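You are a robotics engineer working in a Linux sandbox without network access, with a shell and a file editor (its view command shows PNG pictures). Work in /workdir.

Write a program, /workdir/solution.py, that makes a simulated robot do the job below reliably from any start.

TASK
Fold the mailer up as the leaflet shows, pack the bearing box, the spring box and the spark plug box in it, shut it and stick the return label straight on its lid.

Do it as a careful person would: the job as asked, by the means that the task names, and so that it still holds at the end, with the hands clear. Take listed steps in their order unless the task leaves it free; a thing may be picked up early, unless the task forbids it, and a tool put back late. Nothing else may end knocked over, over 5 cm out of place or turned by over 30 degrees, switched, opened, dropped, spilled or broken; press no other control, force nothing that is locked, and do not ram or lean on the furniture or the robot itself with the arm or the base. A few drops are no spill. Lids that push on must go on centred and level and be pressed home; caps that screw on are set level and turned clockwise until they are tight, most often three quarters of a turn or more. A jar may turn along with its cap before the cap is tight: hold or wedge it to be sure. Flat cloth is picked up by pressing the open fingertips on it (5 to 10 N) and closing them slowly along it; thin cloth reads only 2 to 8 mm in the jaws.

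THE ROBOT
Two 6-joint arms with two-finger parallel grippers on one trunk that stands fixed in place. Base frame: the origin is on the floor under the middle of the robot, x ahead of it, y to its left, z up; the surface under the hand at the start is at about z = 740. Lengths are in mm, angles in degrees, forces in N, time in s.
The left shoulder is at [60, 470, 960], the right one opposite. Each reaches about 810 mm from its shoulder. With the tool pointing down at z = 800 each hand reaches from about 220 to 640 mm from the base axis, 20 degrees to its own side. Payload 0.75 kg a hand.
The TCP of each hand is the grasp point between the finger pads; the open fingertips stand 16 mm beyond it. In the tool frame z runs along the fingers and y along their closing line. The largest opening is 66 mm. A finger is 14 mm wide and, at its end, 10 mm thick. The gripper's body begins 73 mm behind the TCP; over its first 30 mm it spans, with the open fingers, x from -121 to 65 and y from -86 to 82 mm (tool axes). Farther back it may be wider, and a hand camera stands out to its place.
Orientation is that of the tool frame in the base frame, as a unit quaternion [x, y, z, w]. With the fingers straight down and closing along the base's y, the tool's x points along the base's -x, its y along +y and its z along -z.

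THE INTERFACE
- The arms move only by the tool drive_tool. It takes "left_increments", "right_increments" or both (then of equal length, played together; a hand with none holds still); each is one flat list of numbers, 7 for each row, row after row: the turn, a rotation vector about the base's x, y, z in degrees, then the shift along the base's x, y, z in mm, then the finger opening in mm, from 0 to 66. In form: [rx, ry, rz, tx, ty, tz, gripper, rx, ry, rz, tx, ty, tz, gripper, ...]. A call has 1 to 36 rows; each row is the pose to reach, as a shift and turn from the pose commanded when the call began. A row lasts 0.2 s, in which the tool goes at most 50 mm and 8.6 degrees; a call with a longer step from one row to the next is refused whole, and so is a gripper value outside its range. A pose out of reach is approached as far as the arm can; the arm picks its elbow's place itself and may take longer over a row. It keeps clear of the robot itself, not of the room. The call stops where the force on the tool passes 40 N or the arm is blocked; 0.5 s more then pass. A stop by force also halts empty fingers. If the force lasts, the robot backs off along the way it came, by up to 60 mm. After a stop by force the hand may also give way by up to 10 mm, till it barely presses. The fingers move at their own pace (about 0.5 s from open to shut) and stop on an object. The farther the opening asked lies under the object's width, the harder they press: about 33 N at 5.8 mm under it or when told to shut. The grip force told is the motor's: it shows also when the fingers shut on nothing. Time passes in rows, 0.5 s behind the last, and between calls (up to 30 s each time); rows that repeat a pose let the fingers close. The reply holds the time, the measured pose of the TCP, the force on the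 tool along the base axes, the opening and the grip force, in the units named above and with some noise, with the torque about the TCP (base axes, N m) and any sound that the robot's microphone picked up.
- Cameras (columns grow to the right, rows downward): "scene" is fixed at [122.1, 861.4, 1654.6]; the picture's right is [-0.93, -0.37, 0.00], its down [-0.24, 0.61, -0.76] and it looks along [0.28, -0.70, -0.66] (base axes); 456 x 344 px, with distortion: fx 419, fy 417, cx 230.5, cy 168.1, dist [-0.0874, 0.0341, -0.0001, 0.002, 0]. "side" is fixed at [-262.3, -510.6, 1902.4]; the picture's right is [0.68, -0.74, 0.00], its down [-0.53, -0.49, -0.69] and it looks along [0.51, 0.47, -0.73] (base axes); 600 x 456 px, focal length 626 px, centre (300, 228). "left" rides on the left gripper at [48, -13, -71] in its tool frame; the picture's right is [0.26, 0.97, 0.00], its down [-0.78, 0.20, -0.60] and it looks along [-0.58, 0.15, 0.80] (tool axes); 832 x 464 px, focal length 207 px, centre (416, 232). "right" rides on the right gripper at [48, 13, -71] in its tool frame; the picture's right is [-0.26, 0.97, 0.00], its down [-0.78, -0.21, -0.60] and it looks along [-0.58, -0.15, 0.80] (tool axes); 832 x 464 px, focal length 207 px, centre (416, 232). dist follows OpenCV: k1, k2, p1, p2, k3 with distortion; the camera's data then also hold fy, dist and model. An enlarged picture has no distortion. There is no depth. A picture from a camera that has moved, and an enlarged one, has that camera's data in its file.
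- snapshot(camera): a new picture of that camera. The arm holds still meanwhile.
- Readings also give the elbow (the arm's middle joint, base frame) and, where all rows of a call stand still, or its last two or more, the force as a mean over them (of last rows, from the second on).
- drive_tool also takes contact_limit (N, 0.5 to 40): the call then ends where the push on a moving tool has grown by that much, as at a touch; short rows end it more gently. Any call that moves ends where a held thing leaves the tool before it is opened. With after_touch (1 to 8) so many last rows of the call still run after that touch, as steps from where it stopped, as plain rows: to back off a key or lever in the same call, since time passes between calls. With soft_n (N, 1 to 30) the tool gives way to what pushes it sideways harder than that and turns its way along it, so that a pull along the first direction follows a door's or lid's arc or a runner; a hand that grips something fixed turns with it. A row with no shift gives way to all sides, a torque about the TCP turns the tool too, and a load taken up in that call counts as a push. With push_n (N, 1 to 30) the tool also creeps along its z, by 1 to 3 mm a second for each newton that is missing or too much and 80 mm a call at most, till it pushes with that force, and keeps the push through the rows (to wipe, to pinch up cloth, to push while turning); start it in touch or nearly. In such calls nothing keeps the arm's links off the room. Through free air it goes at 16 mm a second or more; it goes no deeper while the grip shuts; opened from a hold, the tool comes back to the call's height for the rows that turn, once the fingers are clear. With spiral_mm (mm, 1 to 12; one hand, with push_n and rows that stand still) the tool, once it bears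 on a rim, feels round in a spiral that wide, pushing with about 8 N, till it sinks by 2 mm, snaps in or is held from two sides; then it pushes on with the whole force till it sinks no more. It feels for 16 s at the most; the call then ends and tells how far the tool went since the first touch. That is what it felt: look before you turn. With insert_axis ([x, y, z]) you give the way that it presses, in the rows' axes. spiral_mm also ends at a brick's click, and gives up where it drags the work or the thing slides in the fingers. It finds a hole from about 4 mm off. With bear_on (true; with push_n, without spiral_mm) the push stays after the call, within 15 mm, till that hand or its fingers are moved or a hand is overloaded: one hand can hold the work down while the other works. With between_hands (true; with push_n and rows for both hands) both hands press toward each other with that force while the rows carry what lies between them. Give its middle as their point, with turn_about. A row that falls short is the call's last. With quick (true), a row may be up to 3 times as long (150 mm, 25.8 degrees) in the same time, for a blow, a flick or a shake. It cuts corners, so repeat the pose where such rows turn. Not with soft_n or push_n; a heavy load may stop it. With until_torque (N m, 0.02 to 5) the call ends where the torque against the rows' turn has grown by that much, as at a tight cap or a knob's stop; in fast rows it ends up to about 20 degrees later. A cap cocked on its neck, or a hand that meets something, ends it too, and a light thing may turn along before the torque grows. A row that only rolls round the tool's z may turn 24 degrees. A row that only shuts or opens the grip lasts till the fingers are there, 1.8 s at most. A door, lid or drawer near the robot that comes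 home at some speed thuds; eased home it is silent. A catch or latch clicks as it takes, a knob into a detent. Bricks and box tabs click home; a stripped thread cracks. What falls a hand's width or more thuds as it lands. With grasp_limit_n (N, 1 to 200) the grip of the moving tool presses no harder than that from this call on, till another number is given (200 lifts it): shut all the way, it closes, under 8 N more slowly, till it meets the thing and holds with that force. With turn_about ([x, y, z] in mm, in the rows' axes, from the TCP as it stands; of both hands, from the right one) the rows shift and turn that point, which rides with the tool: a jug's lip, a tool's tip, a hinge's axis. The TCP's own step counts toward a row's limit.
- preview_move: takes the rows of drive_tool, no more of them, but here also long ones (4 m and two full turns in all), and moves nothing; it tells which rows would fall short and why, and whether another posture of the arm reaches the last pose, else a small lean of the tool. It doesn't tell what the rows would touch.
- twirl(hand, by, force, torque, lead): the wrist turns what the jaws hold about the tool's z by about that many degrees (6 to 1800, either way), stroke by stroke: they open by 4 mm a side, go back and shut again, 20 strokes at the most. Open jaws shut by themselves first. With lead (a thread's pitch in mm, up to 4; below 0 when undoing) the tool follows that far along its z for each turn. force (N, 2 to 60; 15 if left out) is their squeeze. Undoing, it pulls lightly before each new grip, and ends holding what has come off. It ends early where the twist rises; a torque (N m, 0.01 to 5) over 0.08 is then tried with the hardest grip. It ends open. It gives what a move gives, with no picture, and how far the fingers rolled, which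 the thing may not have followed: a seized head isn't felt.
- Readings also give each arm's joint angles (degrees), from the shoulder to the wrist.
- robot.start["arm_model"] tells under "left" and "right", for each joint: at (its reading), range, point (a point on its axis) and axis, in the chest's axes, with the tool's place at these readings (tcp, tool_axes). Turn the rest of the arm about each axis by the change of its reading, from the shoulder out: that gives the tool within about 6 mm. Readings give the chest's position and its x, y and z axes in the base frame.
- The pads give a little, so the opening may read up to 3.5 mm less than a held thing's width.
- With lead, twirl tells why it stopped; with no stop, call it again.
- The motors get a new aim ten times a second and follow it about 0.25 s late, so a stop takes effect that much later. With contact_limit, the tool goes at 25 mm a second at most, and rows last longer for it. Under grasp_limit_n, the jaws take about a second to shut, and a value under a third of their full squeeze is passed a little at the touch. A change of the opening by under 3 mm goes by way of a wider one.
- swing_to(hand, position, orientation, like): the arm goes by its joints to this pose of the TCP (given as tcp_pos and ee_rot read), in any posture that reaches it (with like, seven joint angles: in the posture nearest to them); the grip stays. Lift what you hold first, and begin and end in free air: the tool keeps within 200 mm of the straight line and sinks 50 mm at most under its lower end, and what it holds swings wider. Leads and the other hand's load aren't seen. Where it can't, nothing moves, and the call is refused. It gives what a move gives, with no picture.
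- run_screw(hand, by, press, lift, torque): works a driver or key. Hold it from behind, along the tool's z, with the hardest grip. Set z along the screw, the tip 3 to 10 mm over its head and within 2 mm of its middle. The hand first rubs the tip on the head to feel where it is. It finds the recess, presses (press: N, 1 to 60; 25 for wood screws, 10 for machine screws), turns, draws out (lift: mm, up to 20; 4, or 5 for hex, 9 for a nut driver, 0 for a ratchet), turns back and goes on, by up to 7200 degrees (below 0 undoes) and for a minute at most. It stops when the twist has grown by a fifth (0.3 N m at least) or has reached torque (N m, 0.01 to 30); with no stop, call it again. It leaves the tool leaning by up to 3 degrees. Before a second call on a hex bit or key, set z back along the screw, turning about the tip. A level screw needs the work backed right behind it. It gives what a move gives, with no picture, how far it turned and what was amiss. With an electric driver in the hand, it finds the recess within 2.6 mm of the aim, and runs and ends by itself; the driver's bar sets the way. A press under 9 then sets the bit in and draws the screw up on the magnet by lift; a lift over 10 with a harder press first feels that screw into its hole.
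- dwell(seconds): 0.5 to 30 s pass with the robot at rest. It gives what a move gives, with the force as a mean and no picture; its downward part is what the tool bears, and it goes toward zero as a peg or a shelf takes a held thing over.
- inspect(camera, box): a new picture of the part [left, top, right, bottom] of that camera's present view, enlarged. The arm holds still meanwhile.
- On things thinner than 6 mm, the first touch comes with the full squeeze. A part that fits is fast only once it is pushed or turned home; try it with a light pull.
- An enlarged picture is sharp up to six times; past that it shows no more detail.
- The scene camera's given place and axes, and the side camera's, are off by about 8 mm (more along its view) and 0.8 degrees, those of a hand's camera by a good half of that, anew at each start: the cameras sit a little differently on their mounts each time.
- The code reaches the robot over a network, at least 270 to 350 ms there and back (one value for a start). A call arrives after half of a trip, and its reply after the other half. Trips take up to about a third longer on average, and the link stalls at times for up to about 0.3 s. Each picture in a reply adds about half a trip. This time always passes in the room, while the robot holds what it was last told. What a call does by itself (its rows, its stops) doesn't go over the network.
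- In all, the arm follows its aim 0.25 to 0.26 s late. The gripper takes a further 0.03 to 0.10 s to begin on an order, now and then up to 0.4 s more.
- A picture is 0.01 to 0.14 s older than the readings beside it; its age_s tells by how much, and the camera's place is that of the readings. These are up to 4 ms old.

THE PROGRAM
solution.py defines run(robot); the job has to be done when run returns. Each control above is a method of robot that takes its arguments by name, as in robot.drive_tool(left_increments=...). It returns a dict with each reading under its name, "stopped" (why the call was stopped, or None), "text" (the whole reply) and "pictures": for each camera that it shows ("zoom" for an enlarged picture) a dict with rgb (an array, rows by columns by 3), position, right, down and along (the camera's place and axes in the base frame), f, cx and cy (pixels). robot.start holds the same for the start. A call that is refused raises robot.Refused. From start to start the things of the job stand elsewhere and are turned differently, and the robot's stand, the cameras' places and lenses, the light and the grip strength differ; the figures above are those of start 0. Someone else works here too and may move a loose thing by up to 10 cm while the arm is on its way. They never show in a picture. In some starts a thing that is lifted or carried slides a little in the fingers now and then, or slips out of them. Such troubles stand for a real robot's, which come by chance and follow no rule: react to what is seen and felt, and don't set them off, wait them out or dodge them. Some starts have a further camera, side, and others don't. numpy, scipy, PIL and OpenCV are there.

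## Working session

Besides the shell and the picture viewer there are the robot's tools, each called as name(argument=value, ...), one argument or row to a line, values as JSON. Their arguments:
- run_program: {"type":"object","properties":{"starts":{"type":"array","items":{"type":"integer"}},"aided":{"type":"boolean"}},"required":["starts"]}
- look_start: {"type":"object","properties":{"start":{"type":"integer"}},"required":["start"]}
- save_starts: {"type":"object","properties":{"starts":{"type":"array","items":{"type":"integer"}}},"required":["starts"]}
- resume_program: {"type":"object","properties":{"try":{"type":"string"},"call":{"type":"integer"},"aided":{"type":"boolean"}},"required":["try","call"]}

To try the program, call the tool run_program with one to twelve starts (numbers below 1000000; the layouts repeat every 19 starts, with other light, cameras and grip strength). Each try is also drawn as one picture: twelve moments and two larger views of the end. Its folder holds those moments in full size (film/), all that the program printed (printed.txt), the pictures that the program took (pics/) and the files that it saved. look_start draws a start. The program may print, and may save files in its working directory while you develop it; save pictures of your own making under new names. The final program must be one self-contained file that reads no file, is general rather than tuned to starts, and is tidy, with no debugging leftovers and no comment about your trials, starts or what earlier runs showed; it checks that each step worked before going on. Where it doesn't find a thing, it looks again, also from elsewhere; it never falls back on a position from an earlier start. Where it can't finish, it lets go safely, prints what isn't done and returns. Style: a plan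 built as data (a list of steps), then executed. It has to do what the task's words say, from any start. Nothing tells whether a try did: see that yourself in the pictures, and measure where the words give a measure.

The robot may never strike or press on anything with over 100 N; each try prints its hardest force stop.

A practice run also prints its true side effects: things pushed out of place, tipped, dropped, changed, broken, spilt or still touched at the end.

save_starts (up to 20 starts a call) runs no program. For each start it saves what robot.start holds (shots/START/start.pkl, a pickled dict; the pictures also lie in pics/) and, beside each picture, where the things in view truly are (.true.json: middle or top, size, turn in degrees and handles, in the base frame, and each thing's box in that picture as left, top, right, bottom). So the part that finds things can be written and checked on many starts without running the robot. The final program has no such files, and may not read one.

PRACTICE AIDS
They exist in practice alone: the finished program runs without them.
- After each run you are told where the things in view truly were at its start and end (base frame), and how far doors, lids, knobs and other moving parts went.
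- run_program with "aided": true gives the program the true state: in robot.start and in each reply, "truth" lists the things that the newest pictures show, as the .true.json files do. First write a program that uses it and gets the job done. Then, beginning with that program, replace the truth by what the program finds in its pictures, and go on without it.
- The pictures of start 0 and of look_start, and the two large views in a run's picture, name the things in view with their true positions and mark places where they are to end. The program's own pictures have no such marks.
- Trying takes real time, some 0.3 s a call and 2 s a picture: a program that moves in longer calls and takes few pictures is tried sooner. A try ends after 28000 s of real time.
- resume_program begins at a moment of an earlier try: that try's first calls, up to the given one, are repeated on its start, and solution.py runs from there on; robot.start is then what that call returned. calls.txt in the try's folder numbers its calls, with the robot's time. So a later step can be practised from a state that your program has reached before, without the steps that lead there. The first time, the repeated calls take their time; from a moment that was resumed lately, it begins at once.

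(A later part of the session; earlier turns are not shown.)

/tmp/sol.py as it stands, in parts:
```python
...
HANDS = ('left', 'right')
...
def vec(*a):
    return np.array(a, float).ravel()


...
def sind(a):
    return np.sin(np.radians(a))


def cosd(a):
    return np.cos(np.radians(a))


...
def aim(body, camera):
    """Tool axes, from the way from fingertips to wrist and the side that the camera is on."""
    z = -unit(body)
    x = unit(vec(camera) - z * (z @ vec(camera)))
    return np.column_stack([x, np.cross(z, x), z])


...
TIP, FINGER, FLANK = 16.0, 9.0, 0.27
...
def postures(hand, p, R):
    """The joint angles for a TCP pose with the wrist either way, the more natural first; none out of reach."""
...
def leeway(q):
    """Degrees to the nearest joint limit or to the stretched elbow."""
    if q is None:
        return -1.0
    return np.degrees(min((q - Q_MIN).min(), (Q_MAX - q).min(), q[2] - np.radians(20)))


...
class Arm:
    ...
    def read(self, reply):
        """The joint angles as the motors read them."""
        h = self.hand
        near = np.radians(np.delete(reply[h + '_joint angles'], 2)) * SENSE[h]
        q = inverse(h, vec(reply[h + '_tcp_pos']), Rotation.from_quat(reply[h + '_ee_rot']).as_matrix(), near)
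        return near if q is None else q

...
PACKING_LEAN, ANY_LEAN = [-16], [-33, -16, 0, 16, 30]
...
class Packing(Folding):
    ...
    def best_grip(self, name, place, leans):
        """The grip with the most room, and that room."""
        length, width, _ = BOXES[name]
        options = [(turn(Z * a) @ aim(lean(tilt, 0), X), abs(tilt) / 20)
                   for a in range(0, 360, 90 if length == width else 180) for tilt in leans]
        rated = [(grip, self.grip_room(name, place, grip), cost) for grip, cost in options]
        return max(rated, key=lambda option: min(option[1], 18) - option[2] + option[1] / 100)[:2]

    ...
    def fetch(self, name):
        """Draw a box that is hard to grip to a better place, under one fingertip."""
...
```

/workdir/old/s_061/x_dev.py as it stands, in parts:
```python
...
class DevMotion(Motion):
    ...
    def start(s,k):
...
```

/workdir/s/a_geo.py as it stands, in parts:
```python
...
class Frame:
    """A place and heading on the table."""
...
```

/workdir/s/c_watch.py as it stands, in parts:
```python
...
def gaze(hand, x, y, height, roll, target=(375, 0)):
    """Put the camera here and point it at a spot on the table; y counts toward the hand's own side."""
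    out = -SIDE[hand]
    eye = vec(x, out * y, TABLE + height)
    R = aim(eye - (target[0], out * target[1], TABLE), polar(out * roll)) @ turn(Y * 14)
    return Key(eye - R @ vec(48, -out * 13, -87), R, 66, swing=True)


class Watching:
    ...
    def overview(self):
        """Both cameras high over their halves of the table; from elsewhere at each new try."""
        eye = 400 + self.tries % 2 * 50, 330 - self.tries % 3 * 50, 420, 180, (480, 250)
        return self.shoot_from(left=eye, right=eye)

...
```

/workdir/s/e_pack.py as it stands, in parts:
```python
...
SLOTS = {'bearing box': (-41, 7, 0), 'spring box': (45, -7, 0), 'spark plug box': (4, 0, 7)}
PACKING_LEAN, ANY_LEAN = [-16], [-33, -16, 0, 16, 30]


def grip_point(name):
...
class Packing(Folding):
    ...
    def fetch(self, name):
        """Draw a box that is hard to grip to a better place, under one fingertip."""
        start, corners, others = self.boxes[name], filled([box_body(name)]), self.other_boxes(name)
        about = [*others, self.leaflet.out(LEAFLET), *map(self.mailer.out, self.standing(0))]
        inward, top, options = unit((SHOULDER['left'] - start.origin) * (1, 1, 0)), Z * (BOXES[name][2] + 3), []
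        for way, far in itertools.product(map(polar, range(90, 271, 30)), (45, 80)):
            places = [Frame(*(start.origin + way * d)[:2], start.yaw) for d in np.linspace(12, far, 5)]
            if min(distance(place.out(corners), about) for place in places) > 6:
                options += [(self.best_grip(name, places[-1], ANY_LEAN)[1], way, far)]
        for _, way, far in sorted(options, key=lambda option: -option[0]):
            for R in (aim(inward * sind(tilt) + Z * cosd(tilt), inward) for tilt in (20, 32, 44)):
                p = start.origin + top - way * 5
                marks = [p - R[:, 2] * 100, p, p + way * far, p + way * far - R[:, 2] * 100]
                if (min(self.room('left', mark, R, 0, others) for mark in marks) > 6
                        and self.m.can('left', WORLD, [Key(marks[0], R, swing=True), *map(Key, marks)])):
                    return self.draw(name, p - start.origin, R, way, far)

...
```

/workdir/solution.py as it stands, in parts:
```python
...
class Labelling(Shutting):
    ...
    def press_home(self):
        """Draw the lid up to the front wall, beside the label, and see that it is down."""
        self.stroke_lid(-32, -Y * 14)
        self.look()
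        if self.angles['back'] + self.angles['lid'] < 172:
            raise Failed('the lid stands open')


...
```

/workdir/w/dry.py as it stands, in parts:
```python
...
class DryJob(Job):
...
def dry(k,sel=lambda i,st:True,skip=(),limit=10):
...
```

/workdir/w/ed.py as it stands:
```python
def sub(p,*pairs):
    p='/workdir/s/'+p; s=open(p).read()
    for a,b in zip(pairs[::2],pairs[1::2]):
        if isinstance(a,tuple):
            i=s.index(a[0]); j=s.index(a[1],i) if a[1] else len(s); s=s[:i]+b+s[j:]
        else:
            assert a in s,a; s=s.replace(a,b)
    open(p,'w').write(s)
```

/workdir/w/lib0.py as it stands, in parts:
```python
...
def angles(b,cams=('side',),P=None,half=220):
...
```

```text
truly, at the end (base frame, mm): mailer inside top [353.0, 22.0, 743.0], turned -87.0 degrees; return label middle [342.0, 0.0, 804.0], turned -87.0 degrees; label feeder middle [475.0, -339.0, 777.0], turned -66.0 degrees; mailer left wall top middle [344.0, 122.0, 804.0], turned to 90.6 degrees (shut 90.0, open 0.0); mailer left outer wall middle [343.0, 125.0, 773.0], turned to 89.6 degrees (shut 90.0, open 0.0); mailer right wall top middle [355.0, -78.0, 805.0], turned to 87.3 degrees (shut 90.0, open 0.0); mailer left lid wing middle [345.0, 113.0, 779.0], turned to 92.7 degrees (shut 90.0, open 0.0); mailer left inner wall middle [344.0, 118.0, 773.0], turned to 88.7 degrees (shut 90.0, open 0.0); mailer right outer wall middle [356.0, -82.0, 773.0], turned to 89.6 degrees (shut 90.0, open 0.0); mailer right lid wing middle [356.0, -69.0, 779.0], turned to 93.0 degrees (shut 90.0, open 0.0); mailer right inner wall middle [355.0, -74.0, 774.0], turned to 92.1 degrees (shut 90.0, open 0.0); mailer lid middle [350.0, 22.0, 802.0], turned to 91.2 degrees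 (shut 90.0, open 0.0); mailer back wall middle [405.0, 25.0, 773.0], turned to 91.2 degrees (shut 90.0, open 0.0)
truly, parts that move: mailer left inner wall turns from 90 (shut) to 0 (open) degrees: 0 at the start, 0 to 98.3 on the way, 88.7 at the end; mailer left wall top turns from 90 (shut) to 0 (open) degrees: 0 at the start, -0.2 to 99.5 on the way, 90.6 at the end; mailer left outer wall turns from 90 (shut) to 0 (open) degrees: -0 at the start, -0 to 90.5 on the way, 89.6 at the end; mailer right outer wall turns from 90 (shut) to 0 (open) degrees: -0 at the start, -0 to 90.4 on the way, 89.6 at the end; mailer right front ear turns from 90 (shut) to 0 (open) degrees: -0 at the start, -24.6 to 152.4 on the way, 89.5 at the end; mailer left front ear turns from 90 (shut) to 0 (open) degrees: -0 at the start, -24.6 to 152.3 on the way, 89.5 at the end; mailer right wall top turns from 90 (shut) to 0 (open) degrees: 0 at the start, -0.2 to 99.8 on the way, 87.3 at the end; mailer front wall turns from 90 (shut) to 0 (open) degrees: 0 at the start, 0 to 146.9 on the way, 89.1 at the end
INJ label [366.1  25.2 -90.7] [310.9  23.6 -88.4] False
END front=90 back=91 lid=95 tuck=89 lo=90 li=90 lfe=90 lbe=90 lw=92 ro=90 ri=90 rfe=90 rbe=90 rw=97

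start 138: the program ran to its end; ended at 2192 s after 697 calls; force stops 0; side effects: none; picture: runs/081_start138/film.png
truly, at the start (base frame, mm): mailer middle [465.0, 20.0, 741.0], turned 106.0 degrees; bearing box middle [551.0, 372.0, 749.0], turned -24.0 degrees; mailer inside top [461.0, 19.0, 743.0], turned 106.0 degrees; spring box middle [332.0, 302.0, 749.0], turned 6.0 degrees; spark plug box middle [670.0, 286.0, 751.0], turned -102.0 degrees; return label middle [440.0, -383.0, 815.0], turned -73.0 degrees; mailer lid middle [297.0, -27.0, 741.0], turned to -0.0 degrees (shut 90.0, open 0.0); mailer back wall middle [380.0, -4.0, 741.0], turned to -0.0 degrees (shut 90.0, open 0.0); mailer left lid wing middle [328.0, -138.0, 741.0], turned to 0.0 degrees (shut 90.0, open 0.0); mailer left back ear middle [415.0, -124.0, 741.0], turned to 0.0 degrees (shut 90.0, open 0.0); mailer tuck flap middle [217.0, -50.0, 741.0], turned to -0.0 degrees (shut 90.0, open 0.0); mailer left outer wall middle [501.0, -110.0, 741.0], turned to -0.0 degrees (shut 90.0, open 0.0); mailer right lid wing middle [265.0, 84.0, 741.0], turned to 0.0 degrees (shut 90.0, open 0.0); mailer right back ear middle [348.0, 117.0, 741.0], turned to 0.0 degrees (shut 90.0, open 0.0); mailer left wall top middle [511.0, -144.0, 741.0], turned to 0.0 degrees (shut 90.0, open 0.0); mailer right inner wall middle [410.0, 216.0, 741.0], turned to 0.0 degrees (shut 90.0, open 0.0)
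truly, at the end (base frame, mm): return label middle [364.0, -16.0, 804.0], turned -94.0 degrees; label feeder middle [481.0, -371.0, 777.0], turned -73.0 degrees; mailer left wall top middle [372.0, 104.0, 805.0], turned to 88.2 degrees (shut 90.0, open 0.0); mailer right wall top middle [359.0, -96.0, 804.0], turned to 91.1 degrees (shut 90.0, open 0.0); mailer left outer wall middle [373.0, 108.0, 773.0], turned to 89.6 degrees (shut 90.0, open 0.0); mailer left lid wing middle [374.0, 94.0, 779.0], turned to 94.1 degrees (shut 90.0, open 0.0); mailer left inner wall middle [372.0, 101.0, 774.0], turned to 91.2 degrees (shut 90.0, open 0.0); mailer right outer wall middle [359.0, -99.0, 773.0], turned to 89.6 degrees (shut 90.0, open 0.0); mailer right lid wing middle [362.0, -84.0, 779.0], turned to 97.8 degrees (shut 90.0, open 0.0); mailer right inner wall middle [360.0, -92.0, 773.0], turned to 88.2 degrees (shut 90.0, open 0.0); mailer lid middle [367.0, 4.0, 802.0], turned to 92.3 degrees (shut 90.0, open 0.0)
truly, parts that move: mailer lid turns from 90 (shut) to 0 (open) degrees: -0 at the start, -4 to 95.5 on the way, 92.3 at the end; mailer back wall turns from 90 (shut) to 0 (open) degrees: -0 at the start, -0.1 to 147 on the way, 90.1 at the end; mailer left lid wing turns from 90 (shut) to 0 (open) degrees: 0 at the start, 0 to 157.6 on the way, 94.1 at the end; mailer left back ear turns from 90 (shut) to 0 (open) degrees: 0 at the start, -25.8 to 152 on the way, 89.5 at the end; mailer tuck flap turns from 90 (shut) to 0 (open) degrees: -0 at the start, -0.2 to 108.7 on the way, 87.2 at the end; mailer left outer wall turns from 90 (shut) to 0 (open) degrees: -0 at the start, -0 to 90.5 on the way, 89.6 at the end; mailer right lid wing turns from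 90 (shut) to 0 (open) degrees: 0 at the start, -0.1 to 163.6 on the way, 97.8 at the end; mailer right back ear turns from 90 (shut) to 0 (open) degrees: 0 at the start, -25.8 to 152.7 on the way, 89.5 at the end
1426 s, pack the spring box: stopped in row 5 (left hand): the held thing left the tool; the commanded pose is now the measured one
29 pack the spring box tries 2
INJ label [368.6  24.7 -94.6] [323.2 -21.1 -95.3] True
1977 s, stick the label on: the mailer has moved
35 stick the label on tries 2
END front=91 back=90 lid=94 tuck=90 lo=90 li=90 lfe=90 lbe=90 lw=93 ro=90 ri=90 rfe=90 rbe=90 rw=95

start 139: the program ran to its end; ended at 2097 s after 679 calls; force stops 1, the hardest at 40 N; side effects: none; picture: runs/081_start139/film.png
truly, at the start (base frame, mm): mailer middle [350.0, 54.0, 741.0], turned -74.0 degrees; bearing box middle [527.0, 413.0, 749.0], turned 84.0 degrees; mailer inside top [354.0, 55.0, 743.0], turned -74.0 degrees; spring box middle [377.0, 371.0, 749.0], turned 9.0 degrees; spark plug box middle [436.0, 281.0, 751.0], turned -114.0 degrees; return label middle [469.0, -239.0, 815.0], turned -91.0 degrees; mailer front wall middle [266.0, 29.0, 741.0], turned to 0.0 degrees (shut 90.0, open 0.0); mailer right front ear middle [303.0, -91.0, 741.0], turned to -0.0 degrees (shut 90.0, open 0.0); mailer right outer wall middle [389.0, -76.0, 741.0], turned to -0.0 degrees (shut 90.0, open 0.0); mailer right wall top middle [398.0, -109.0, 741.0], turned to 0.0 degrees (shut 90.0, open 0.0); mailer left front ear middle [232.0, 149.0, 741.0], turned to -0.0 degrees (shut 90.0, open 0.0); mailer back wall middle [435.0, 79.0, 741.0], turned to -0.0 degrees (shut 90.0, open 0.0); mailer right inner wall middle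 [408.0, -142.0, 741.0], turned to 0.0 degrees (shut 90.0, open 0.0); mailer right back ear middle [469.0, -42.0, 741.0], turned to 0.0 degrees (shut 90.0, open 0.0); mailer left outer wall middle [312.0, 183.0, 741.0], turned to -0.0 degrees (shut 90.0, open 0.0); mailer left inner wall middle [293.0, 250.0, 741.0], turned to 0.0 degrees (shut 90.0, open 0.0)
truly, at the end (base frame, mm): return label middle [391.0, 37.0, 804.0], turned -82.0 degrees; label feeder middle [512.0, -240.0, 777.0], turned -91.0 degrees; mailer left wall top middle [379.0, 156.0, 805.0], turned to 86.0 degrees (shut 90.0, open 0.0); mailer left outer wall middle [378.0, 159.0, 773.0], turned to 89.6 degrees (shut 90.0, open 0.0); mailer left lid wing middle [381.0, 146.0, 779.0], turned to 93.6 degrees (shut 90.0, open 0.0); mailer left inner wall middle [379.0, 152.0, 774.0], turned to 93.3 degrees (shut 90.0, open 0.0); mailer lid middle [389.0, 56.0, 802.0], turned to 91.2 degrees (shut 90.0, open 0.0); mailer right wall top middle [400.0, -44.0, 804.0], turned to 92.1 degrees (shut 90.0, open 0.0); mailer back wall middle [445.0, 62.0, 773.0], turned to 91.2 degrees (shut 90.0, open 0.0); mailer right outer wall middle [400.0, -47.0, 773.0], turned to 89.6 degrees (shut 90.0, open 0.0); mailer right inner wall middle [399.0, -40.0, 773.0], turned to 87.3 degrees (shut 90.0, open 0.0); mailer right lid wing middle [399.0, -33.0, 779.0], turned to 95.6 degrees (shut 90.0, open 0.0); mailer front wall middle [332.0, 50.0, 773.0], turned to 89.0 degrees (shut 90.0, open 0.0); mailer leaflet middle [749.0, 120.0, 873.0], turned -98.0 degrees
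truly, parts that move: mailer front wall turns from 90 (shut) to 0 (open) degrees: 0 at the start, 0 to 147 on the way, 89 at the end; mailer right front ear turns from 90 (shut) to 0 (open) degrees: -0 at the start, -25.1 to 151.8 on the way, 89.5 at the end; mailer right outer wall turns from 90 (shut) to 0 (open) degrees: -0 at the start, -0 to 90.5 on the way, 89.6 at the end; mailer right wall top turns from 90 (shut) to 0 (open) degrees: 0 at the start, -0.4 to 99.2 on the way, 92.1 at the end; mailer left front ear turns from 90 (shut) to 0 (open) degrees: -0 at the start, -10.8 to 152 on the way, 89.5 at the end; mailer back wall turns from 90 (shut) to 0 (open) degrees: -0 at the start, -0 to 148.5 on the way, 91.2 at the end; mailer right inner wall turns from 90 (shut) to 0 (open) degrees: 0 at the start, 0 to 100.2 on the way, 87.3 at the end; mailer right back ear turns from 90 (shut) to 0 (open) degrees: 0 at the start, -29.2 to 152.7 on the way, 89.5 at the end
196 s, lay the blank square: stopped in row 13 (right hand): the force on the tool passed its limit at 40 N (the readings are from after the stop); the commanded pose is now the measured one
4 lay the blank square tries 2
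1351 s, pack the bearing box: stopped in row 5 (left hand): the held thing left the tool; the commanded pose is now the measured one
28 pack the bearing box tries 2
INJ label [372.8  83.9 -90.4] [437.8  23.6 -87.9] False
END front=90 back=91 lid=93 tuck=84 lo=90 li=90 lfe=90 lbe=90 lw=93 ro=90 ri=90 rfe=90 rbe=90 rw=93

start 140: the program ran to its end; ended at 2058 s after 673 calls; force stops 0; side effects: none; picture: runs/081_start140/film.png
truly, at the start (base frame, mm): mailer middle [341.0, -58.0, 741.0], turned -72.0 degrees; bearing box middle [378.0, 350.0, 749.0], turned 80.0 degrees; mailer inside top [345.0, -56.0, 743.0], turned -72.0 degrees; spring box middle [603.0, 205.0, 749.0], turned -155.0 degrees; spark plug box middle [318.0, 221.0, 751.0], turned 16.0 degrees; return label middle [500.0, -309.0, 815.0], turned -90.0 degrees; mailer left inner wall middle [276.0, 136.0, 741.0], turned to 0.0 degrees (shut 90.0, open 0.0); mailer front wall middle [258.0, -85.0, 741.0], turned to 0.0 degrees (shut 90.0, open 0.0); mailer left wall top middle [287.0, 103.0, 741.0], turned to 0.0 degrees (shut 90.0, open 0.0); mailer left back ear middle [384.0, 88.0, 741.0], turned to 0.0 degrees (shut 90.0, open 0.0); mailer right front ear middle [298.0, -204.0, 741.0], turned to -0.0 degrees (shut 90.0, open 0.0); mailer left outer wall middle [298.0, 70.0, 741.0], turned to -0.0 degrees (shut 90.0, open 0.0); mailer left lid wing middle [470.0, 107.0, 741.0], turned to 0.0 degrees (shut 90.0, open 0.0); mailer right outer wall middle [384.0, -186.0, 741.0], turned to -0.0 degrees (shut 90.0, open 0.0); mailer left front ear middle [219.0, 34.0, 741.0], turned to -0.0 degrees (shut 90.0, open 0.0); mailer right wall top middle [395.0, -219.0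, 741.0], turned to 0.0 degrees (shut 90.0, open 0.0)
truly, at the end (base frame, mm): mailer inside top [367.0, 31.0, 743.0], turned -87.0 degrees; return label middle [364.0, 10.0, 804.0], turned -88.0 degrees; label feeder middle [543.0, -309.0, 777.0], turned -90.0 degrees; mailer left wall top middle [358.0, 131.0, 805.0], turned to 89.7 degrees (shut 90.0, open 0.0); mailer left outer wall middle [358.0, 134.0, 773.0], turned to 89.6 degrees (shut 90.0, open 0.0); mailer left lid wing middle [359.0, 121.0, 779.0], turned to 94.4 degrees (shut 90.0, open 0.0); mailer left inner wall middle [358.0, 127.0, 774.0], turned to 89.7 degrees (shut 90.0, open 0.0); mailer right wall top middle [368.0, -69.0, 804.0], turned to 91.8 degrees (shut 90.0, open 0.0); mailer right outer wall middle [368.0, -73.0, 773.0], turned to 89.6 degrees (shut 90.0, open 0.0); mailer right inner wall middle [368.0, -65.0, 773.0], turned to 87.6 degrees (shut 90.0, open 0.0); mailer right lid wing middle [368.0, -57.0, 779.0], turned to 99.1 degrees (shut 90.0, open 0.0); mailer lid middle [363.0, 31.0, 802.0], turned to 91.2 degrees (shut 90.0, open 0.0); mailer back wall middle [419.0, 34.0, 773.0], turned to 91.2 degrees (shut 90.0, open 0.0)
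truly, parts that move: mailer left inner wall turns from 90 (shut) to 0 (open) degrees: 0 at the start, 0 to 99.6 on the way, 89.7 at the end; mailer front wall turns from 90 (shut) to 0 (open) degrees: 0 at the start, 0 to 146.8 on the way, 89.2 at the end; mailer left wall top turns from 90 (shut) to 0 (open) degrees: 0 at the start, -0.1 to 99.6 on the way, 89.7 at the end; mailer left back ear turns from 90 (shut) to 0 (open) degrees: 0 at the start, -33.1 to 152.8 on the way, 89.5 at the end; mailer right front ear turns from 90 (shut) to 0 (open) degrees: -0 at the start, -24.4 to 151.9 on the way, 89.5 at the end; mailer left outer wall turns from 90 (shut) to 0 (open) degrees: -0 at the start, -0 to 90.5 on the way, 89.6 at the end; mailer left lid wing turns from 90 (shut) to 0 (open) degrees: 0 at the start, 0 to 158.1 on the way, 94.4 at the end; mailer right outer wall turns from 90 (shut) to 0 (open) degrees: -0 at the start, -0 to 90.5 on the way, 89.6 at the end
1358 s, pack the spring box: stopped in row 5 (left hand): the held thing left the tool; the commanded pose is now the measured one
29 pack the spring box tries 2
INJ label [363.9  25.1 -90.9] [365.4 101.2 -91.2] False
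END front=90 back=91 lid=93 tuck=84 lo=90 li=90 lfe=90 lbe=90 lw=93 ro=90 ri=90 rfe=90 rbe=90 rw=95

start 141: the program ran to its end; ended at 1668 s after 517 calls; force stops 0; side effects: none; picture: runs/081_start141/film.png
truly, at the start (base frame, mm): mailer middle [330.0, 39.0, 741.0], turned -86.0 degrees; bearing box middle [405.0, 373.0, 749.0], turned -7.0 degrees; mailer inside top [334.0, 39.0, 743.0], turned -86.0 degrees; spring box middle [446.0, 529.0, 749.0], turned 155.0 degrees; spark plug box middle [294.0, 346.0, 751.0], turned 39.0 degrees; return label middle [451.0, -312.0, 815.0], turned -82.0 degrees; mailer back wall middle [418.0, 46.0, 741.0], turned to -0.0 degrees (shut 90.0, open 0.0); mailer right outer wall middle [341.0, -96.0, 741.0], turned to -0.0 degrees (shut 90.0, open 0.0); mailer right back ear middle [426.0, -79.0, 741.0], turned to 0.0 degrees (shut 90.0, open 0.0); mailer front wall middle [243.0, 32.0, 741.0], turned to -0.0 degrees (shut 90.0, open 0.0); mailer right wall top middle [343.0, -130.0, 741.0], turned to 0.0 degrees (shut 90.0, open 0.0); mailer right front ear middle [253.0, -92.0, 741.0], turned to -0.0 degrees (shut 90.0, open 0.0); mailer right inner wall middle [346.0, -165.0, 741.0], turned to 0.0 degrees (shut 90.0, open 0.0); mailer lid middle [504.0, 52.0, 741.0], turned to -0.0 degrees (shut 90.0, open 0.0); mailer right lid wing middle [513.0, -63.0, 741.0], turned to 0.0 degrees (shut 90.0, open 0.0); mailer left outer wall middle [320.0, 174.0, 741.0], turned to -0.0 degrees (shut 90.0, open 0.0)
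truly, at the end (base frame, mm): mailer middle [368.0, 29.0, 741.0], turned -91.0 degrees; bearing box middle [374.0, 70.0, 752.0], turned 179.0 degrees; mailer inside top [372.0, 29.0, 743.0], turned -91.0 degrees; spring box middle [369.0, -17.0, 752.0], turned 179.0 degrees; spark plug box middle [267.0, 331.0, 751.0], turned 91.0 degrees; return label middle [451.0, -312.0, 815.0], turned -82.0 degrees; mailer left lid wing middle [430.0, 144.0, 860.0], turned to 0.8 degrees (shut 90.0, open 0.0); label feeder middle [493.0, -306.0, 777.0], turned -82.0 degrees; mailer right lid wing middle [426.0, -87.0, 860.0], turned to -0.0 degrees (shut 90.0, open 0.0); mailer tuck flap middle [431.0, 28.0, 942.0], turned to 0.1 degrees (shut 90.0, open 0.0); mailer left wall top middle [370.0, 130.0, 805.0], turned to 89.1 degrees (shut 90.0, open 0.0); mailer left back ear middle [402.0, 129.0, 772.0], turned to 89.5 degrees (shut 90.0, open 0.0); mailer left outer wall middle [370.0, 133.0, 773.0], turned to 89.6 degrees (shut 90.0, open 0.0); mailer lid middle [428.0, 28.0, 859.0], turned to 0.2 degrees (shut 90.0, open 0.0); mailer left inner wall middle [370.0, 126.0, 774.0], turned to 90.3 degrees (shut 90.0, open 0.0); mailer right wall top middle [366.0, -71.0, 805.0], turned to 84.2 degrees (shut 90.0, open 0.0)
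truly, parts that move: mailer back wall turns from 90 (shut) to 0 (open) degrees: -0 at the start, -0 to 150.1 on the way, 88 at the end; mailer right outer wall turns from 90 (shut) to 0 (open) degrees: -0 at the start, -0 to 90.4 on the way, 89.6 at the end; mailer right back ear turns from 90 (shut) to 0 (open) degrees: 0 at the start, -17.7 to 147 on the way, 89.5 at the end; mailer front wall turns from 90 (shut) to 0 (open) degrees: -0 at the start, -0 to 146 on the way, 90.5 at the end; mailer right wall top turns from 90 (shut) to 0 (open) degrees: 0 at the start, -0.2 to 99.9 on the way, 84.2 at the end; mailer right front ear turns from 90 (shut) to 0 (open) degrees: -0 at the start, -22 to 152.1 on the way, 89.5 at the end; mailer right inner wall turns from 90 (shut) to 0 (open) degrees: 0 at the start, 0 to 100.3 on the way, 95.1 at the end; mailer lid turns from 90 (shut) to 0 (open) degrees: -0 at the start, -2 to 10.1 on the way, 0.2 at the end
1361 s, pack the spark plug box: the spark plug box is out of reach
1408 s, pack the spark plug box: the spark plug box is out of reach
1484 s, pack the spark plug box: the spark plug box is out of reach
1552 s, pack the spark plug box: the spark plug box is out of reach
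1619 s, pack the spark plug box: the spark plug box is out of reach
1660 s, pack the spark plug box: the left hand cannot reach [ 482.  247. 1067.]
FAILED 30 pack the spark plug box the left hand cannot reach [ 482.  247. 1067.] | front=91 back=88 lo=90 li=90 lfe=90 lbe=90 ro=90 ri=90 rfe=90 rbe=90

start 142: the program ran to its end; ended at 1938 s after 606 calls; force stops 0; side effects: none; picture: runs/081_start142/film.png
truly, at the start (base frame, mm): mailer middle [279.0, 47.0, 741.0], turned -91.0 degrees; bearing box middle [337.0, 500.0, 749.0], turned 116.0 degrees; mailer inside top [283.0, 47.0, 743.0], turned -91.0 degrees; spring box middle [511.0, 237.0, 749.0], turned -91.0 degrees; spark plug box middle [479.0, 423.0, 751.0], turned 7.0 degrees; return label middle [451.0, -361.0, 815.0], turned -86.0 degrees; mailer back wall middle [367.0, 45.0, 741.0], turned to -0.0 degrees (shut 90.0, open 0.0); mailer right back ear middle [364.0, -80.0, 741.0], turned to 0.0 degrees (shut 90.0, open 0.0); mailer lid middle [454.0, 44.0, 741.0], turned to -0.0 degrees (shut 90.0, open 0.0); mailer right outer wall middle [277.0, -88.0, 741.0], turned to -0.0 degrees (shut 90.0, open 0.0); mailer right lid wing middle [452.0, -71.0, 741.0], turned to 0.0 degrees (shut 90.0, open 0.0); mailer right wall top middle [277.0, -123.0, 741.0], turned to 0.0 degrees (shut 90.0, open 0.0); mailer front wall middle [192.0, 48.0, 741.0], turned to -0.0 degrees (shut 90.0, open 0.0); mailer left back ear middle [368.0, 170.0, 741.0], turned to 0.0 degrees (shut 90.0, open 0.0); mailer right inner wall middle [276.0, -157.0, 741.0], turned to 0.0 degrees (shut 90.0, open 0.0); mailer right front ear middle [191.0, -77.0, 741.0], turned to -0.0 degrees (shut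 90.0, open 0.0)
truly, at the end (base frame, mm): return label middle [357.0, -1.0, 804.0], turned -93.0 degrees; label feeder middle [494.0, -358.0, 777.0], turned -86.0 degrees; mailer left wall top middle [375.0, 121.0, 805.0], turned to 89.3 degrees (shut 90.0, open 0.0); mailer left outer wall middle [375.0, 124.0, 773.0], turned to 89.6 degrees (shut 90.0, open 0.0); mailer left lid wing middle [375.0, 112.0, 779.0], turned to 91.4 degrees (shut 90.0, open 0.0); mailer left inner wall middle [374.0, 117.0, 774.0], turned to 90.0 degrees (shut 90.0, open 0.0); mailer right wall top middle [362.0, -79.0, 804.0], turned to 91.5 degrees (shut 90.0, open 0.0); mailer right outer wall middle [362.0, -83.0, 773.0], turned to 89.6 degrees (shut 90.0, open 0.0); mailer right lid wing middle [364.0, -70.0, 779.0], turned to 93.7 degrees (shut 90.0, open 0.0); mailer right inner wall middle [362.0, -76.0, 773.0], turned to 87.9 degrees (shut 90.0, open 0.0); mailer lid middle [369.0, 21.0, 802.0], turned to 91.2 degrees (shut 90.0, open 0.0); mailer back wall middle [424.0, 17.0, 773.0], turned to 91.2 degrees (shut 90.0, open 0.0)
truly, parts that move: mailer back wall turns from 90 (shut) to 0 (open) degrees: -0 at the start, -0 to 150.6 on the way, 91.2 at the end; mailer right back ear turns from 90 (shut) to 0 (open) degrees: 0 at the start, -18.3 to 149.9 on the way, 89.5 at the end; mailer lid turns from 90 (shut) to 0 (open) degrees: -0 at the start, -2.6 to 98.1 on the way, 91.2 at the end; mailer right outer wall turns from 90 (shut) to 0 (open) degrees: -0 at the start, -0 to 90.4 on the way, 89.6 at the end; mailer right lid wing turns from 90 (shut) to 0 (open) degrees: 0 at the start, 0 to 156.9 on the way, 93.7 at the end; mailer right wall top turns from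 90 (shut) to 0 (open) degrees: 0 at the start, -0.3 to 100.1 on the way, 91.5 at the end; mailer front wall turns from 90 (shut) to 0 (open) degrees: -0 at the start, -0 to 146.3 on the way, 89.1 at the end; mailer left back ear turns from 90 (shut) to 0 (open) degrees: 0 at the start, -38.3 to 153.5 on the way, 89.5 at the end
460 s, fold the back wall up: it does not stay
10 fold the back wall up tries 2
INJ label [360.9  20.9 -92.6] [374.   21.8 -94.1] False
END front=91 back=91 lid=93 tuck=84 lo=90 li=90 lfe=90 lbe=90 lw=90 ro=90 ri=90 rfe=90 rbe=90 rw=91

start 143: the program ran to its end; ended at 1906 s after 616 calls; force stops 0; side effects: none; picture: runs/081_start143/film.png
truly, at the start (base frame, mm): mailer middle [357.0, -96.0, 741.0], turned -59.0 degrees; bearing box middle [501.0, 156.0, 749.0], turned 104.0 degrees; mailer inside top [360.0, -94.0, 743.0], turned -59.0 degrees; spring box middle [437.0, 379.0, 749.0], turned 136.0 degrees; spark plug box middle [444.0, 259.0, 751.0], turned 20.0 degrees; return label middle [602.0, -296.0, 815.0], turned -93.0 degrees; mailer left lid wing middle [447.0, 93.0, 741.0], turned to 0.0 degrees (shut 90.0, open 0.0); mailer left back ear middle [366.0, 56.0, 741.0], turned to 0.0 degrees (shut 90.0, open 0.0); mailer front wall middle [282.0, -142.0, 741.0], turned to 0.0 degrees (shut 90.0, open 0.0); mailer left inner wall middle [251.0, 78.0, 741.0], turned to 0.0 degrees (shut 90.0, open 0.0); mailer left wall top middle [269.0, 49.0, 741.0], turned to 0.0 degrees (shut 90.0, open 0.0); mailer right front ear middle [347.0, -248.0, 741.0], turned to -0.0 degrees (shut 90.0, open 0.0); mailer left outer wall middle [287.0, 19.0, 741.0], turned to -0.0 degrees (shut 90.0, open 0.0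); mailer right outer wall middle [427.0, -212.0, 741.0], turned to -0.0 degrees (shut 90.0, open 0.0); mailer back wall middle [432.0, -51.0, 741.0], turned to -0.0 degrees (shut 90.0, open 0.0); mailer left front ear middle [218.0, -34.0, 741.0], turned to -0.0 degrees (shut 90.0, open 0.0)
truly, at the end (base frame, mm): mailer inside top [358.0, 22.0, 743.0], turned -88.0 degrees; return label middle [352.0, 0.0, 804.0], turned -86.0 degrees; mailer left wall top middle [350.0, 122.0, 805.0], turned to 90.3 degrees (shut 90.0, open 0.0); label feeder middle [645.0, -299.0, 777.0], turned -93.0 degrees; mailer left outer wall middle [350.0, 125.0, 773.0], turned to 89.6 degrees (shut 90.0, open 0.0); mailer left lid wing middle [351.0, 113.0, 779.0], turned to 92.6 degrees (shut 90.0, open 0.0); mailer left inner wall middle [350.0, 118.0, 773.0], turned to 89.1 degrees (shut 90.0, open 0.0); mailer right wall top middle [358.0, -78.0, 804.0], turned to 90.6 degrees (shut 90.0, open 0.0); mailer right outer wall middle [358.0, -82.0, 773.0], turned to 89.6 degrees (shut 90.0, open 0.0); mailer right lid wing middle [358.0, -69.0, 779.0], turned to 93.9 degrees (shut 90.0, open 0.0); mailer right inner wall middle [357.0, -75.0, 773.0], turned to 88.7 degrees (shut 90.0, open 0.0); mailer lid middle [354.0, 22.0, 802.0], turned to 91.2 degrees (shut 90.0, open 0.0); mailer back wall middle [409.0, 24.0, 773.0], turned to 91.2 degrees (shut 90.0, open 0.0)
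truly, parts that move: mailer left lid wing turns from 90 (shut) to 0 (open) degrees: 0 at the start, 0 to 155 on the way, 92.6 at the end; mailer left back ear turns from 90 (shut) to 0 (open) degrees: 0 at the start, -35.2 to 155.4 on the way, 89.5 at the end; mailer front wall turns from 90 (shut) to 0 (open) degrees: 0 at the start, 0 to 147 on the way, 89.1 at the end; mailer left inner wall turns from 90 (shut) to 0 (open) degrees: 0 at the start, -0.1 to 99.9 on the way, 89.1 at the end; mailer left wall top turns from 90 (shut) to 0 (open) degrees: 0 at the start, 0 to 99.5 on the way, 90.3 at the end; mailer right front ear turns from 90 (shut) to 0 (open) degrees: -0 at the start, -24.7 to 152.7 on the way, 89.5 at the end; mailer left outer wall turns from 90 (shut) to 0 (open) degrees: -0 at the start, -0 to 90.5 on the way, 89.6 at the end; mailer right outer wall turns from 90 (shut) to 0 (open) degrees: -0 at the start, -0 to 90.5 on the way, 89.6 at the end
END front=90 back=92 lid=92 tuck=87 lo=90 li=90 lfe=90 lbe=90 lw=91 ro=90 ri=90 rfe=90 rbe=90 rw=97
```

```bash
cd /workdir
cp old/solution_076.py solution.py; grep -E '^==|spark' runs/081_start141/log.txt | grep -B1 spark | cut -c1-150 | head -50; sed -n '/^== 30/,$p' runs/081_start141/log.txt | cut -c1-170 | head -70
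```

```text
== 0 t0 look round
    box [18, 19] spark plug box [298.7 343.6  39. ] 0.43 [ 5. -2.] 0 z [740.0, 762.0] tilt 0
--
== 2 t100 move the spring box out of the way
== 3 t100 move the spark plug box out of the way
    box [21, 22] spark plug box [297.5 341.6  37.9] 1.0 [ 4. -4.] -1 z [740.0, 762.0] tilt 0
    box [22, 23] spark plug box [298.  342.1  37.6] 1.0 [ 4. -4.] -1 z [740.0, 762.0] tilt 0
    box [23, 24] spark plug box [321.3 410.7  90.8] 1.0 [ 3. -4.] 0 z [740.0, 762.0] tilt 0
--
== 29 t1247 pack the spring box
== 30 t1311 pack the spark plug box
    box [112, 113] spark plug box [321.6 410.4  90.7] 1.0 [ 4. -5.] 0 z [740.0, 762.0] tilt 0
    box [113, 114] spark plug box [273.3 319.1  91.3] 0.0 [  6. -12.] 0 z [740.0, 762.0] tilt 0
    box [118, 119] spark plug box [268.4 327.5  89.4] 0.56 [ 1. -3.] -2 z [740.0, 762.0] tilt 0
    box [125, 126] spark plug box [268.5 327.4  89.7] 0.55 [ 2. -4.] -1 z [740.0, 762.0] tilt 0
    box [132, 133] spark plug box [268.2 328.   89.7] 0.53 [ 1. -3.] -1 z [740.0, 762.0] tilt 0
    box [139, 140] spark plug box [268.2 326.9  89.6] 0.52 [ 1. -4.] -1 z [740.0, 762.0] tilt 0
    box [146, 147] spark plug box [269.2 326.9  90.9] 0.47 [ 2. -4.] 0 z [740.0, 762.0] tilt 0
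== 30 t1311 pack the spark plug box
        t1314 l[-213,-59,244] e[1,2,-1] g66 F4 r[218,-50,248] e[1,0,3] g66 F0
    look[111, 112]  [367.1  25.3 -91.7] front=90 back=88 lo=90 li=90 lfe=90 lbe=90 ro=90 ri=90 rfe=90 rbe=90  ERR [-1.3 -0.6  0.2] 
        t1322 l[-28,-1,109] e[-1,-1,3] g66 F3
    box [112, 113] spark plug box [321.6 410.4  90.7] 1.0 [ 4. -5.] 0 z [740.0, 762.0] tilt 0
        t1326 l[-9,0,46] e[-1,0,3] g66 F3
    box [113, 114] spark plug box [273.3 319.1  91.3] 0.0 [  6. -12.] 0 z [740.0, 762.0] tilt 0
        t1330 l[320,388,831] e[-2,-1,-1] g66 F5
        t1334 l[442,327,1070] e[-1,1,0] g66 F9 r[443,-327,1067] e[0,-1,-2] g66 F10
        t1344 l[479,295,975] e[1,-1,0] g66 F7 r[338,-223,1006] e[2,1,0] g66 F5
        t1360 l[326,111,974] e[1,0,0] g66 F8
    box [118, 119] spark plug box [268.4 327.5  89.4] 0.56 [ 1. -3.] -2 z [740.0, 762.0] tilt 0
        t1372 l[-212,-60,245] e[1,2,0] g66 F7 r[216,-47,244] e[-1,1,-1] g66 F5
    look[120, 121]  [367.2  24.9 -91.7] front=91 back=88 lo=90 li=90 lfe=90 lbe=90 ro=90 ri=90 rfe=90 rbe=90  ERR [-1.1 -0.9  0.1] 
        t1381 l[483,287,1066] e[1,0,0] g66 F15 r[483,-286,1065] e[1,0,0] g66 F15
        t1391 l[479,297,976] e[2,0,0] g66 F8 r[337,-225,1005] e[1,0,-2] g66 F6
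        t1406 l[326,111,973] e[0,1,0] g66 F3
    box [125, 126] spark plug box [268.5 327.4  89.7] 0.55 [ 2. -4.] -1 z [740.0, 762.0] tilt 0
        t1448 l[-211,-61,245] e[2,0,0] g66 F7 r[215,-47,245] e[-2,2,0] g66 F4
    look[127, 128]  [367.3  25.3 -91.7] front=91 back=88 lo=90 li=90 lfe=90 lbe=90 ro=90 ri=90 rfe=90 rbe=90  ERR [-1.1 -0.5  0.2] 
        t1457 l[442,248,1071] e[-1,0,0] g66 F13 r[444,-249,1070] e[1,-1,-1] g66 F12
        t1467 l[477,295,976] e[0,-2,0] g66 F8 r[337,-225,1005] e[1,-1,-2] g66 F4
        t1482 l[325,110,973] e[-1,-1,0] g66 F5
    box [132, 133] spark plug box [268.2 328.   89.7] 0.53 [ 1. -3.] -1 z [740.0, 762.0] tilt 0
        t1518 l[-213,-60,244] e[1,2,-1] g66 F7 r[215,-47,245] e[-1,1,0] g66 F5
    look[134, 135]  [367.4  24.8 -91.7] front=91 back=88 lo=90 li=90 lfe=90 lbe=90 ro=90 ri=90 rfe=90 rbe=90  ERR [-1.  -1.   0.1] 
        t1526 l[482,326,1067] e[-1,1,1] g66 F12 r[483,-326,1064] e[1,0,-1] g66 F13
        t1536 l[478,297,978] e[1,0,2] g66 F9 r[337,-223,1006] e[1,1,0] g66 F6
        t1550 l[326,110,974] e[0,-1,1] g66 F7
    box [139, 140] spark plug box [268.2 326.9  89.6] 0.52 [ 1. -4.] -1 z [740.0, 762.0] tilt 0
        t1584 l[-212,-60,246] e[1,1,1] g66 F7 r[215,-48,244] e[-2,1,-1] g66 F5
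    look[141, 142]  [367.2  25.2 -91.7] front=91 back=88 lo=90 li=90 lfe=90 lbe=90 ro=90 ri=90 rfe=90 rbe=90  ERR [-1.2 -0.6  0.2] 
        t1592 l[441,286,1069] e[-2,-1,-1] g66 F11 r[444,-289,1068] e[1,-2,-2] g66 F10
        t1603 l[478,296,976] e[1,0,0] g66 F8 r[337,-224,1006] e[1,1,0] g66 F5
        t1617 l[326,110,973] e[1,0,0] g66 F8
    box [146, 147] spark plug box [269.2 326.9  90.9] 0.47 [ 2. -4.] 0 z [740.0, 762.0] tilt 0
        t1659 l[-212,-60,245] e[2,1,0] g66 F7 r[214,-47,245] e[-2,2,0] g66 F3
    look[148, 149]  [367.2  25.1 -91.7] front=91 back=88 lo=90 li=90 lfe=90 lbe=90 ro=90 ri=90 rfe=90 rbe=90  ERR [-1.2 -0.7  0.1] 
        t1660 l[314,239,985] e[1,-1,0] g66 F7 r[315,-187,986] e[2,2,1] g66 F3
FAILED the left hand cannot reach [ 482.  247. 1067.]
        t1667 l[443,326,1070] e[1,0,0] g66 F9 r[444,-326,1069] e[1,0,0] g66 F10
```

```bash
cd /workdir; sed -n '/^PLATFORM/,/^def distance/p;/^def distance/,/^$/p' s/a_geo.py | head -60; cat > w/t25.py <<'E'
exec(open('/workdir/w/dry.py').read())
import time
name=sys.argv[1]; yaws=list(map(int,sys.argv[2].split(','))); FETCH=len(sys.argv)>3
j=DryJob(8); j.errors=True; j.mailer=Frame(370,25,-92); j.m.limit=-99
j.angles.update({n:90 for n in j.angles if 'wing' not in n and n not in('lid','tuck')}); j.boxes={}
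j.leaflet=Frame(700,60,-90)
class Drawn(Exception): pass
def draw(n,p,R,way,far): raise Drawn(way,far)
j.draw=draw
t=time.time(); xs=range(210,760,35)
print('      '+'    '.join(''.join(str(x//100) for x in xs) for _ in yaws))
for y in range(630,149,-48):
    row=[]
    for yaw in yaws:
        s=''
        for x in xs:
            P=j.boxes[name]=Frame(x,y,yaw)
            if y<330 and x>660: s+=' '; continue
            r=j.best_grip(name,P,ANY_LEAN)[1]
            c='.' if r>=8 else 'o' if r>=2 else 'X'
            if FETCH and c=='X':
                try: j.fetch(name)
                except Drawn as e:
                    way,far=e.args; r=j.best_grip(name,Frame(*(P.origin+way*far)[:2],yaw),ANY_LEAN)[1]; c='f' if r>=2 else 'F'
            s+=c
        row.append(s)
    print(y,' ','    '.join(row),flush=True)
print(time.time()-t)
E
python3 w/t25.py 'spark plug box' 0,45,90,135 > /tmp/o1 & python3 w/t25.py 'bearing box' 0,22,45,67 > /tmp/o2; wait; cat /tmp/o1 /tmp/o2
```

```text
def distance(points, bodies):
    """How near the points come to these convex bodies, at the least."""
    return min((points @ planes[:, :3].T + planes[:, 3]).max(1).min() for planes in map(faces, bodies))

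      2223334445556677    2223334445556677    2223334445556677    2223334445556677
630   ...............o    ...............X    ............oXXX    X............oXX
582   ................    X..............X    XXo..........XXX    X.............XX
534   ................    X..............X    XXo..........XXX    X.............oX
486   ................    X..............X    XXo..........XXX    X..............X
438   ................    X..............X    XXo..........XXX    X..............X
390   ................    X.............oX    XXo..........XXX    X..............X
342   ...............o    X.............XX    XXo..........XXX    X..............X
294   .............       X............       XXo.........o       XX...........   
246   .............       X...........o       XXo.........o       XX...........   
198   .....ooo.....       X...X.o....oX       XXo.........X       XX..X........   
150   ...XXXXXX....       X.XXXXXX..oXX       XXo...XX...oX       XX..XXXXX....   
312.7102527618408
      2223334445556677    2223334445556677    2223334445556677    2223334445556677
630   ...............o    ...............o    ...............X    o.............oX
582   ...............o    o..............o    X..............X    o..............X
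534   ...............o    o...............    X..............X    o..............o
486   ................    o...............    X..............X    o..............o
438   ................    o..............o    X..............X    o...............
390   ................    o..............o    X..............X    o..............o
342   ...............o    o..............X    X..............X    o..............o
294   .............       o............       X............       o............   
246   .............       o............       X............       o............   
198   .............       o............       X...X........       oo...........   
150   .o....XX.....       ooo.XXXXo....       Xo..XXXXo....       XX.oXXXX.....   
533.1094362735748
```

```bash
cd /workdir; python3 - <<'E'
exec(open('w/ed.py').read())
sub('e_pack.py','map(polar, range(90, 271, 30))','map(polar, range(0, 360, 30))',
'''            for R in (aim(inward * sind(tilt) + Z * cosd(tilt), inward) for tilt in (20, 32, 44)):
                p = start.origin + top - way * 5
''','''            for side, tilt in itertools.product((inward, -X), (20, 32, 44, 0, -20)):
                p, R = start.origin + top - way * 5, aim(side * sind(tilt) + Z * cosd(tilt), side)
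''')
sub('c_watch.py','400 + self.tries % 2 * 50, 330 - self.tries % 3 * 50','400 + self.tries % 2 * 40, 330 - self.tries % 3 * 35')
E
cat > w/t26.py <<'E'
exec(open('/workdir/w/dry.py').read())
import time
j=DryJob(8); j.errors=True; j.mailer=Frame(370,25,-92); j.m.limit=-99
j.angles.update({n:90 for n in j.angles if 'wing' not in n and n not in('lid','tuck')}); j.boxes={}
j.leaflet=Frame(700,60,-90)
if sys.argv[1]=='eyes':
    for t in range(6):
        for e in ((400 + t % 2 * 40, 330 - t % 3 * 35),(400 + t % 2 * 50, 330 - t % 3 * 50)):
            print(t,e,[round(leeway(max(postures(h,k.p-k.R[:,2]*TIP,k.R),key=leeway,default=None)),1) for h in HANDS for k in [gaze(h,*e,420,180,(480,250))]],end='  ')
        print()
    sys.exit()
class Drawn(Exception): pass
def draw(n,p,R,way,far): raise Drawn(way,far,R)
j.draw=draw
for a in sys.argv[1:]:
    n,x,y,yaw=a.split(','); name={'k':'spark plug box','b':'bearing box','s':'spring box'}[n]; x,y,yaw=map(int,(x,y,yaw)); t=time.time()
    j.boxes={name:Frame(x,y,yaw)}; s=a
    for _ in range(3):
        P=j.boxes[name]; r=j.best_grip(name,P,ANY_LEAN)[1]; s+=f' room {r:.0f}'
        if r>=8: break
        try: j.fetch(name); s+=' NONE'; break
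        except Drawn as e:
            way,far,R=e.args; j.boxes[name]=Frame(*(P.origin+way*far)[:2],yaw); s+=f' -> {np.degrees(np.arctan2(way[1],way[0])):.0f}/{far} body {(-R[:,2]*10).round()}'
    print(s,f'{time.time()-t:.0f}s',flush=True)
E
python3 w/t26.py eyes; python3 w/t26.py k,268,327,90 k,215,280,90 k,215,470,90 k,240,400,80 k,215,560,60 b,210,400,45 s,235,350,90 > /tmp/o1 & python3 w/t26.py k,690,400,90 k,740,470,90 k,700,600,90 s,740,450,90 b,745,380,45 s,205,480,100 k,380,190,90 > /tmp/o2; wait; cat /tmp/o1 /tmp/o2
```

```text
0 (400, 330) [np.float64(28.6), np.float64(28.6)]  0 (400, 330) [np.float64(28.6), np.float64(28.6)]  
1 (440, 295) [np.float64(16.4), np.float64(16.4)]  1 (450, 280) [np.float64(11.1), np.float64(11.1)]  
2 (400, 260) [np.float64(22.9), np.float64(22.9)]  2 (400, 230) [np.float64(18.3), np.float64(18.3)]  
3 (440, 330) [np.float64(19.2), np.float64(19.2)]  3 (450, 330) [np.float64(16.3), np.float64(16.3)]  
4 (400, 295) [np.float64(26.5), np.float64(26.5)]  4 (400, 280) [np.float64(25.2), np.float64(25.2)]  
5 (440, 260) [np.float64(11.5), np.float64(11.5)]  5 (450, 230) [-1.0, -1.0]  
k,268,327,90 room -6 -> 0/80 body [ 3. -2.  9.] room 49 11s
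k,215,280,90 room -26 -> 0/80 body [3. 0. 9.] room 21 10s
k,215,470,90 room -26 -> 0/80 body [3. 0. 9.] room 21 11s
k,240,400,80 room -6 -> 0/80 body [ 3. -1.  9.] room 40 11s
k,215,560,60 room -13 -> 30/80 body [3. 0. 9.] room 23 10s
b,210,400,45 room -1 -> 30/80 body [3. 0. 9.] room 31 18s
s,235,350,90 room -14 -> 0/80 body [ 3. -2.  9.] room 41 9s
k,690,400,90 room -1 -> 180/80 body [-3.  0.  9.] room 15 3s
k,740,470,90 room -1 -> 0/45 body [-7.  0.  7.] room -1 NONE 3s
k,700,600,90 room -1 -> 180/80 body [-3. -1.  9.] room 12 2s
s,740,450,90 room -1 -> 30/45 body [-7.  0.  7.] room -1 NONE 3s
b,745,380,45 room -1 -> 180/80 body [-7.  1.  7.] room 18 3s
s,205,480,100 room -32 -> 0/80 body [3. 0. 9.] room 17 10s
k,380,190,90 room 21 0s
```

```bash
cd /workdir; python3 - <<'E'
exec(open('w/ed.py').read())
sub('e_pack.py','''                options += [(self.best_grip(name, places[-1], ANY_LEAN)[1], way, far)]
''','''                room = self.best_grip(name, places[-1], ANY_LEAN)[1]
                options += [(min(room, 25) - np.linalg.norm(places[-1].origin[:2] - HANDY) / 20, way, far)]
''','''PACKING_LEAN, ANY_LEAN = [-16], [-33, -16, 0, 16, 30]
''','''PACKING_LEAN, ANY_LEAN = [-16], [-33, -16, 0, 16, 30]
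HANDY = vec(450, 420)
''','''"""Draw a box that is hard to grip to a better place, under one fingertip."""''','''"""Draw a box that is hard to grip to a place with more room and more within reach, under one fingertip."""''')
E
python3 w/t26.py k,268,327,90 k,215,470,90 k,215,560,60 b,210,400,45 k,380,150,90 > /tmp/o1 & python3 w/t26.py k,690,400,90 k,740,470,90 k,700,600,90 s,740,450,90 b,745,380,45 k,670,286,-102 k,605,232,101 k,720,330,80 k,640,170,90 s,660,200,90 > /tmp/o2; wait; cat /tmp/o1 /tmp/o2; grep -l "draw\|fetch" runs/08*/log.txt | head
```

```text
k,268,327,90 room -6 -> 30/80 body [ 3. -2.  9.] room 45 10s
k,215,470,90 room -26 -> 0/80 body [3. 0. 9.] room 21 11s
k,215,560,60 room -13 -> -30/80 body [3. 0. 9.] room 22 10s
b,210,400,45 room -1 -> 30/80 body [3. 0. 9.] room 31 19s
k,380,150,90 room 13 0s
k,690,400,90 room -1 -> 180/80 body [-3.  0.  9.] room 15 3s
k,740,470,90 room -1 -> 180/80 body [-5.  0.  8.] room -1 -> 180/80 body [-3.  0.  9.] room 22 5s
k,700,600,90 room -1 -> 180/80 body [-3. -1.  9.] room 12 2s
s,740,450,90 room -1 -> 180/80 body [-5.  0.  8.] room -1 -> 180/80 body [-3.  0.  9.] room 22 7s
b,745,380,45 room -1 -> 180/80 body [-7.  1.  7.] room 18 3s
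k,670,286,-102 room -1 -> 150/80 body [-3.  1.  9.] room 14 3s
k,605,232,101 room 15 0s
k,720,330,80 room -1 -> 150/80 body [-5.  1.  8.] room -1 -> 180/80 body [-3.  1.  9.] room 22 6s
k,640,170,90 room -1 -> 150/80 body [-3.  2.  9.] room 17 3s
s,660,200,90 room -1 -> 150/80 body [-5.  2.  8.] room 13 3s
```

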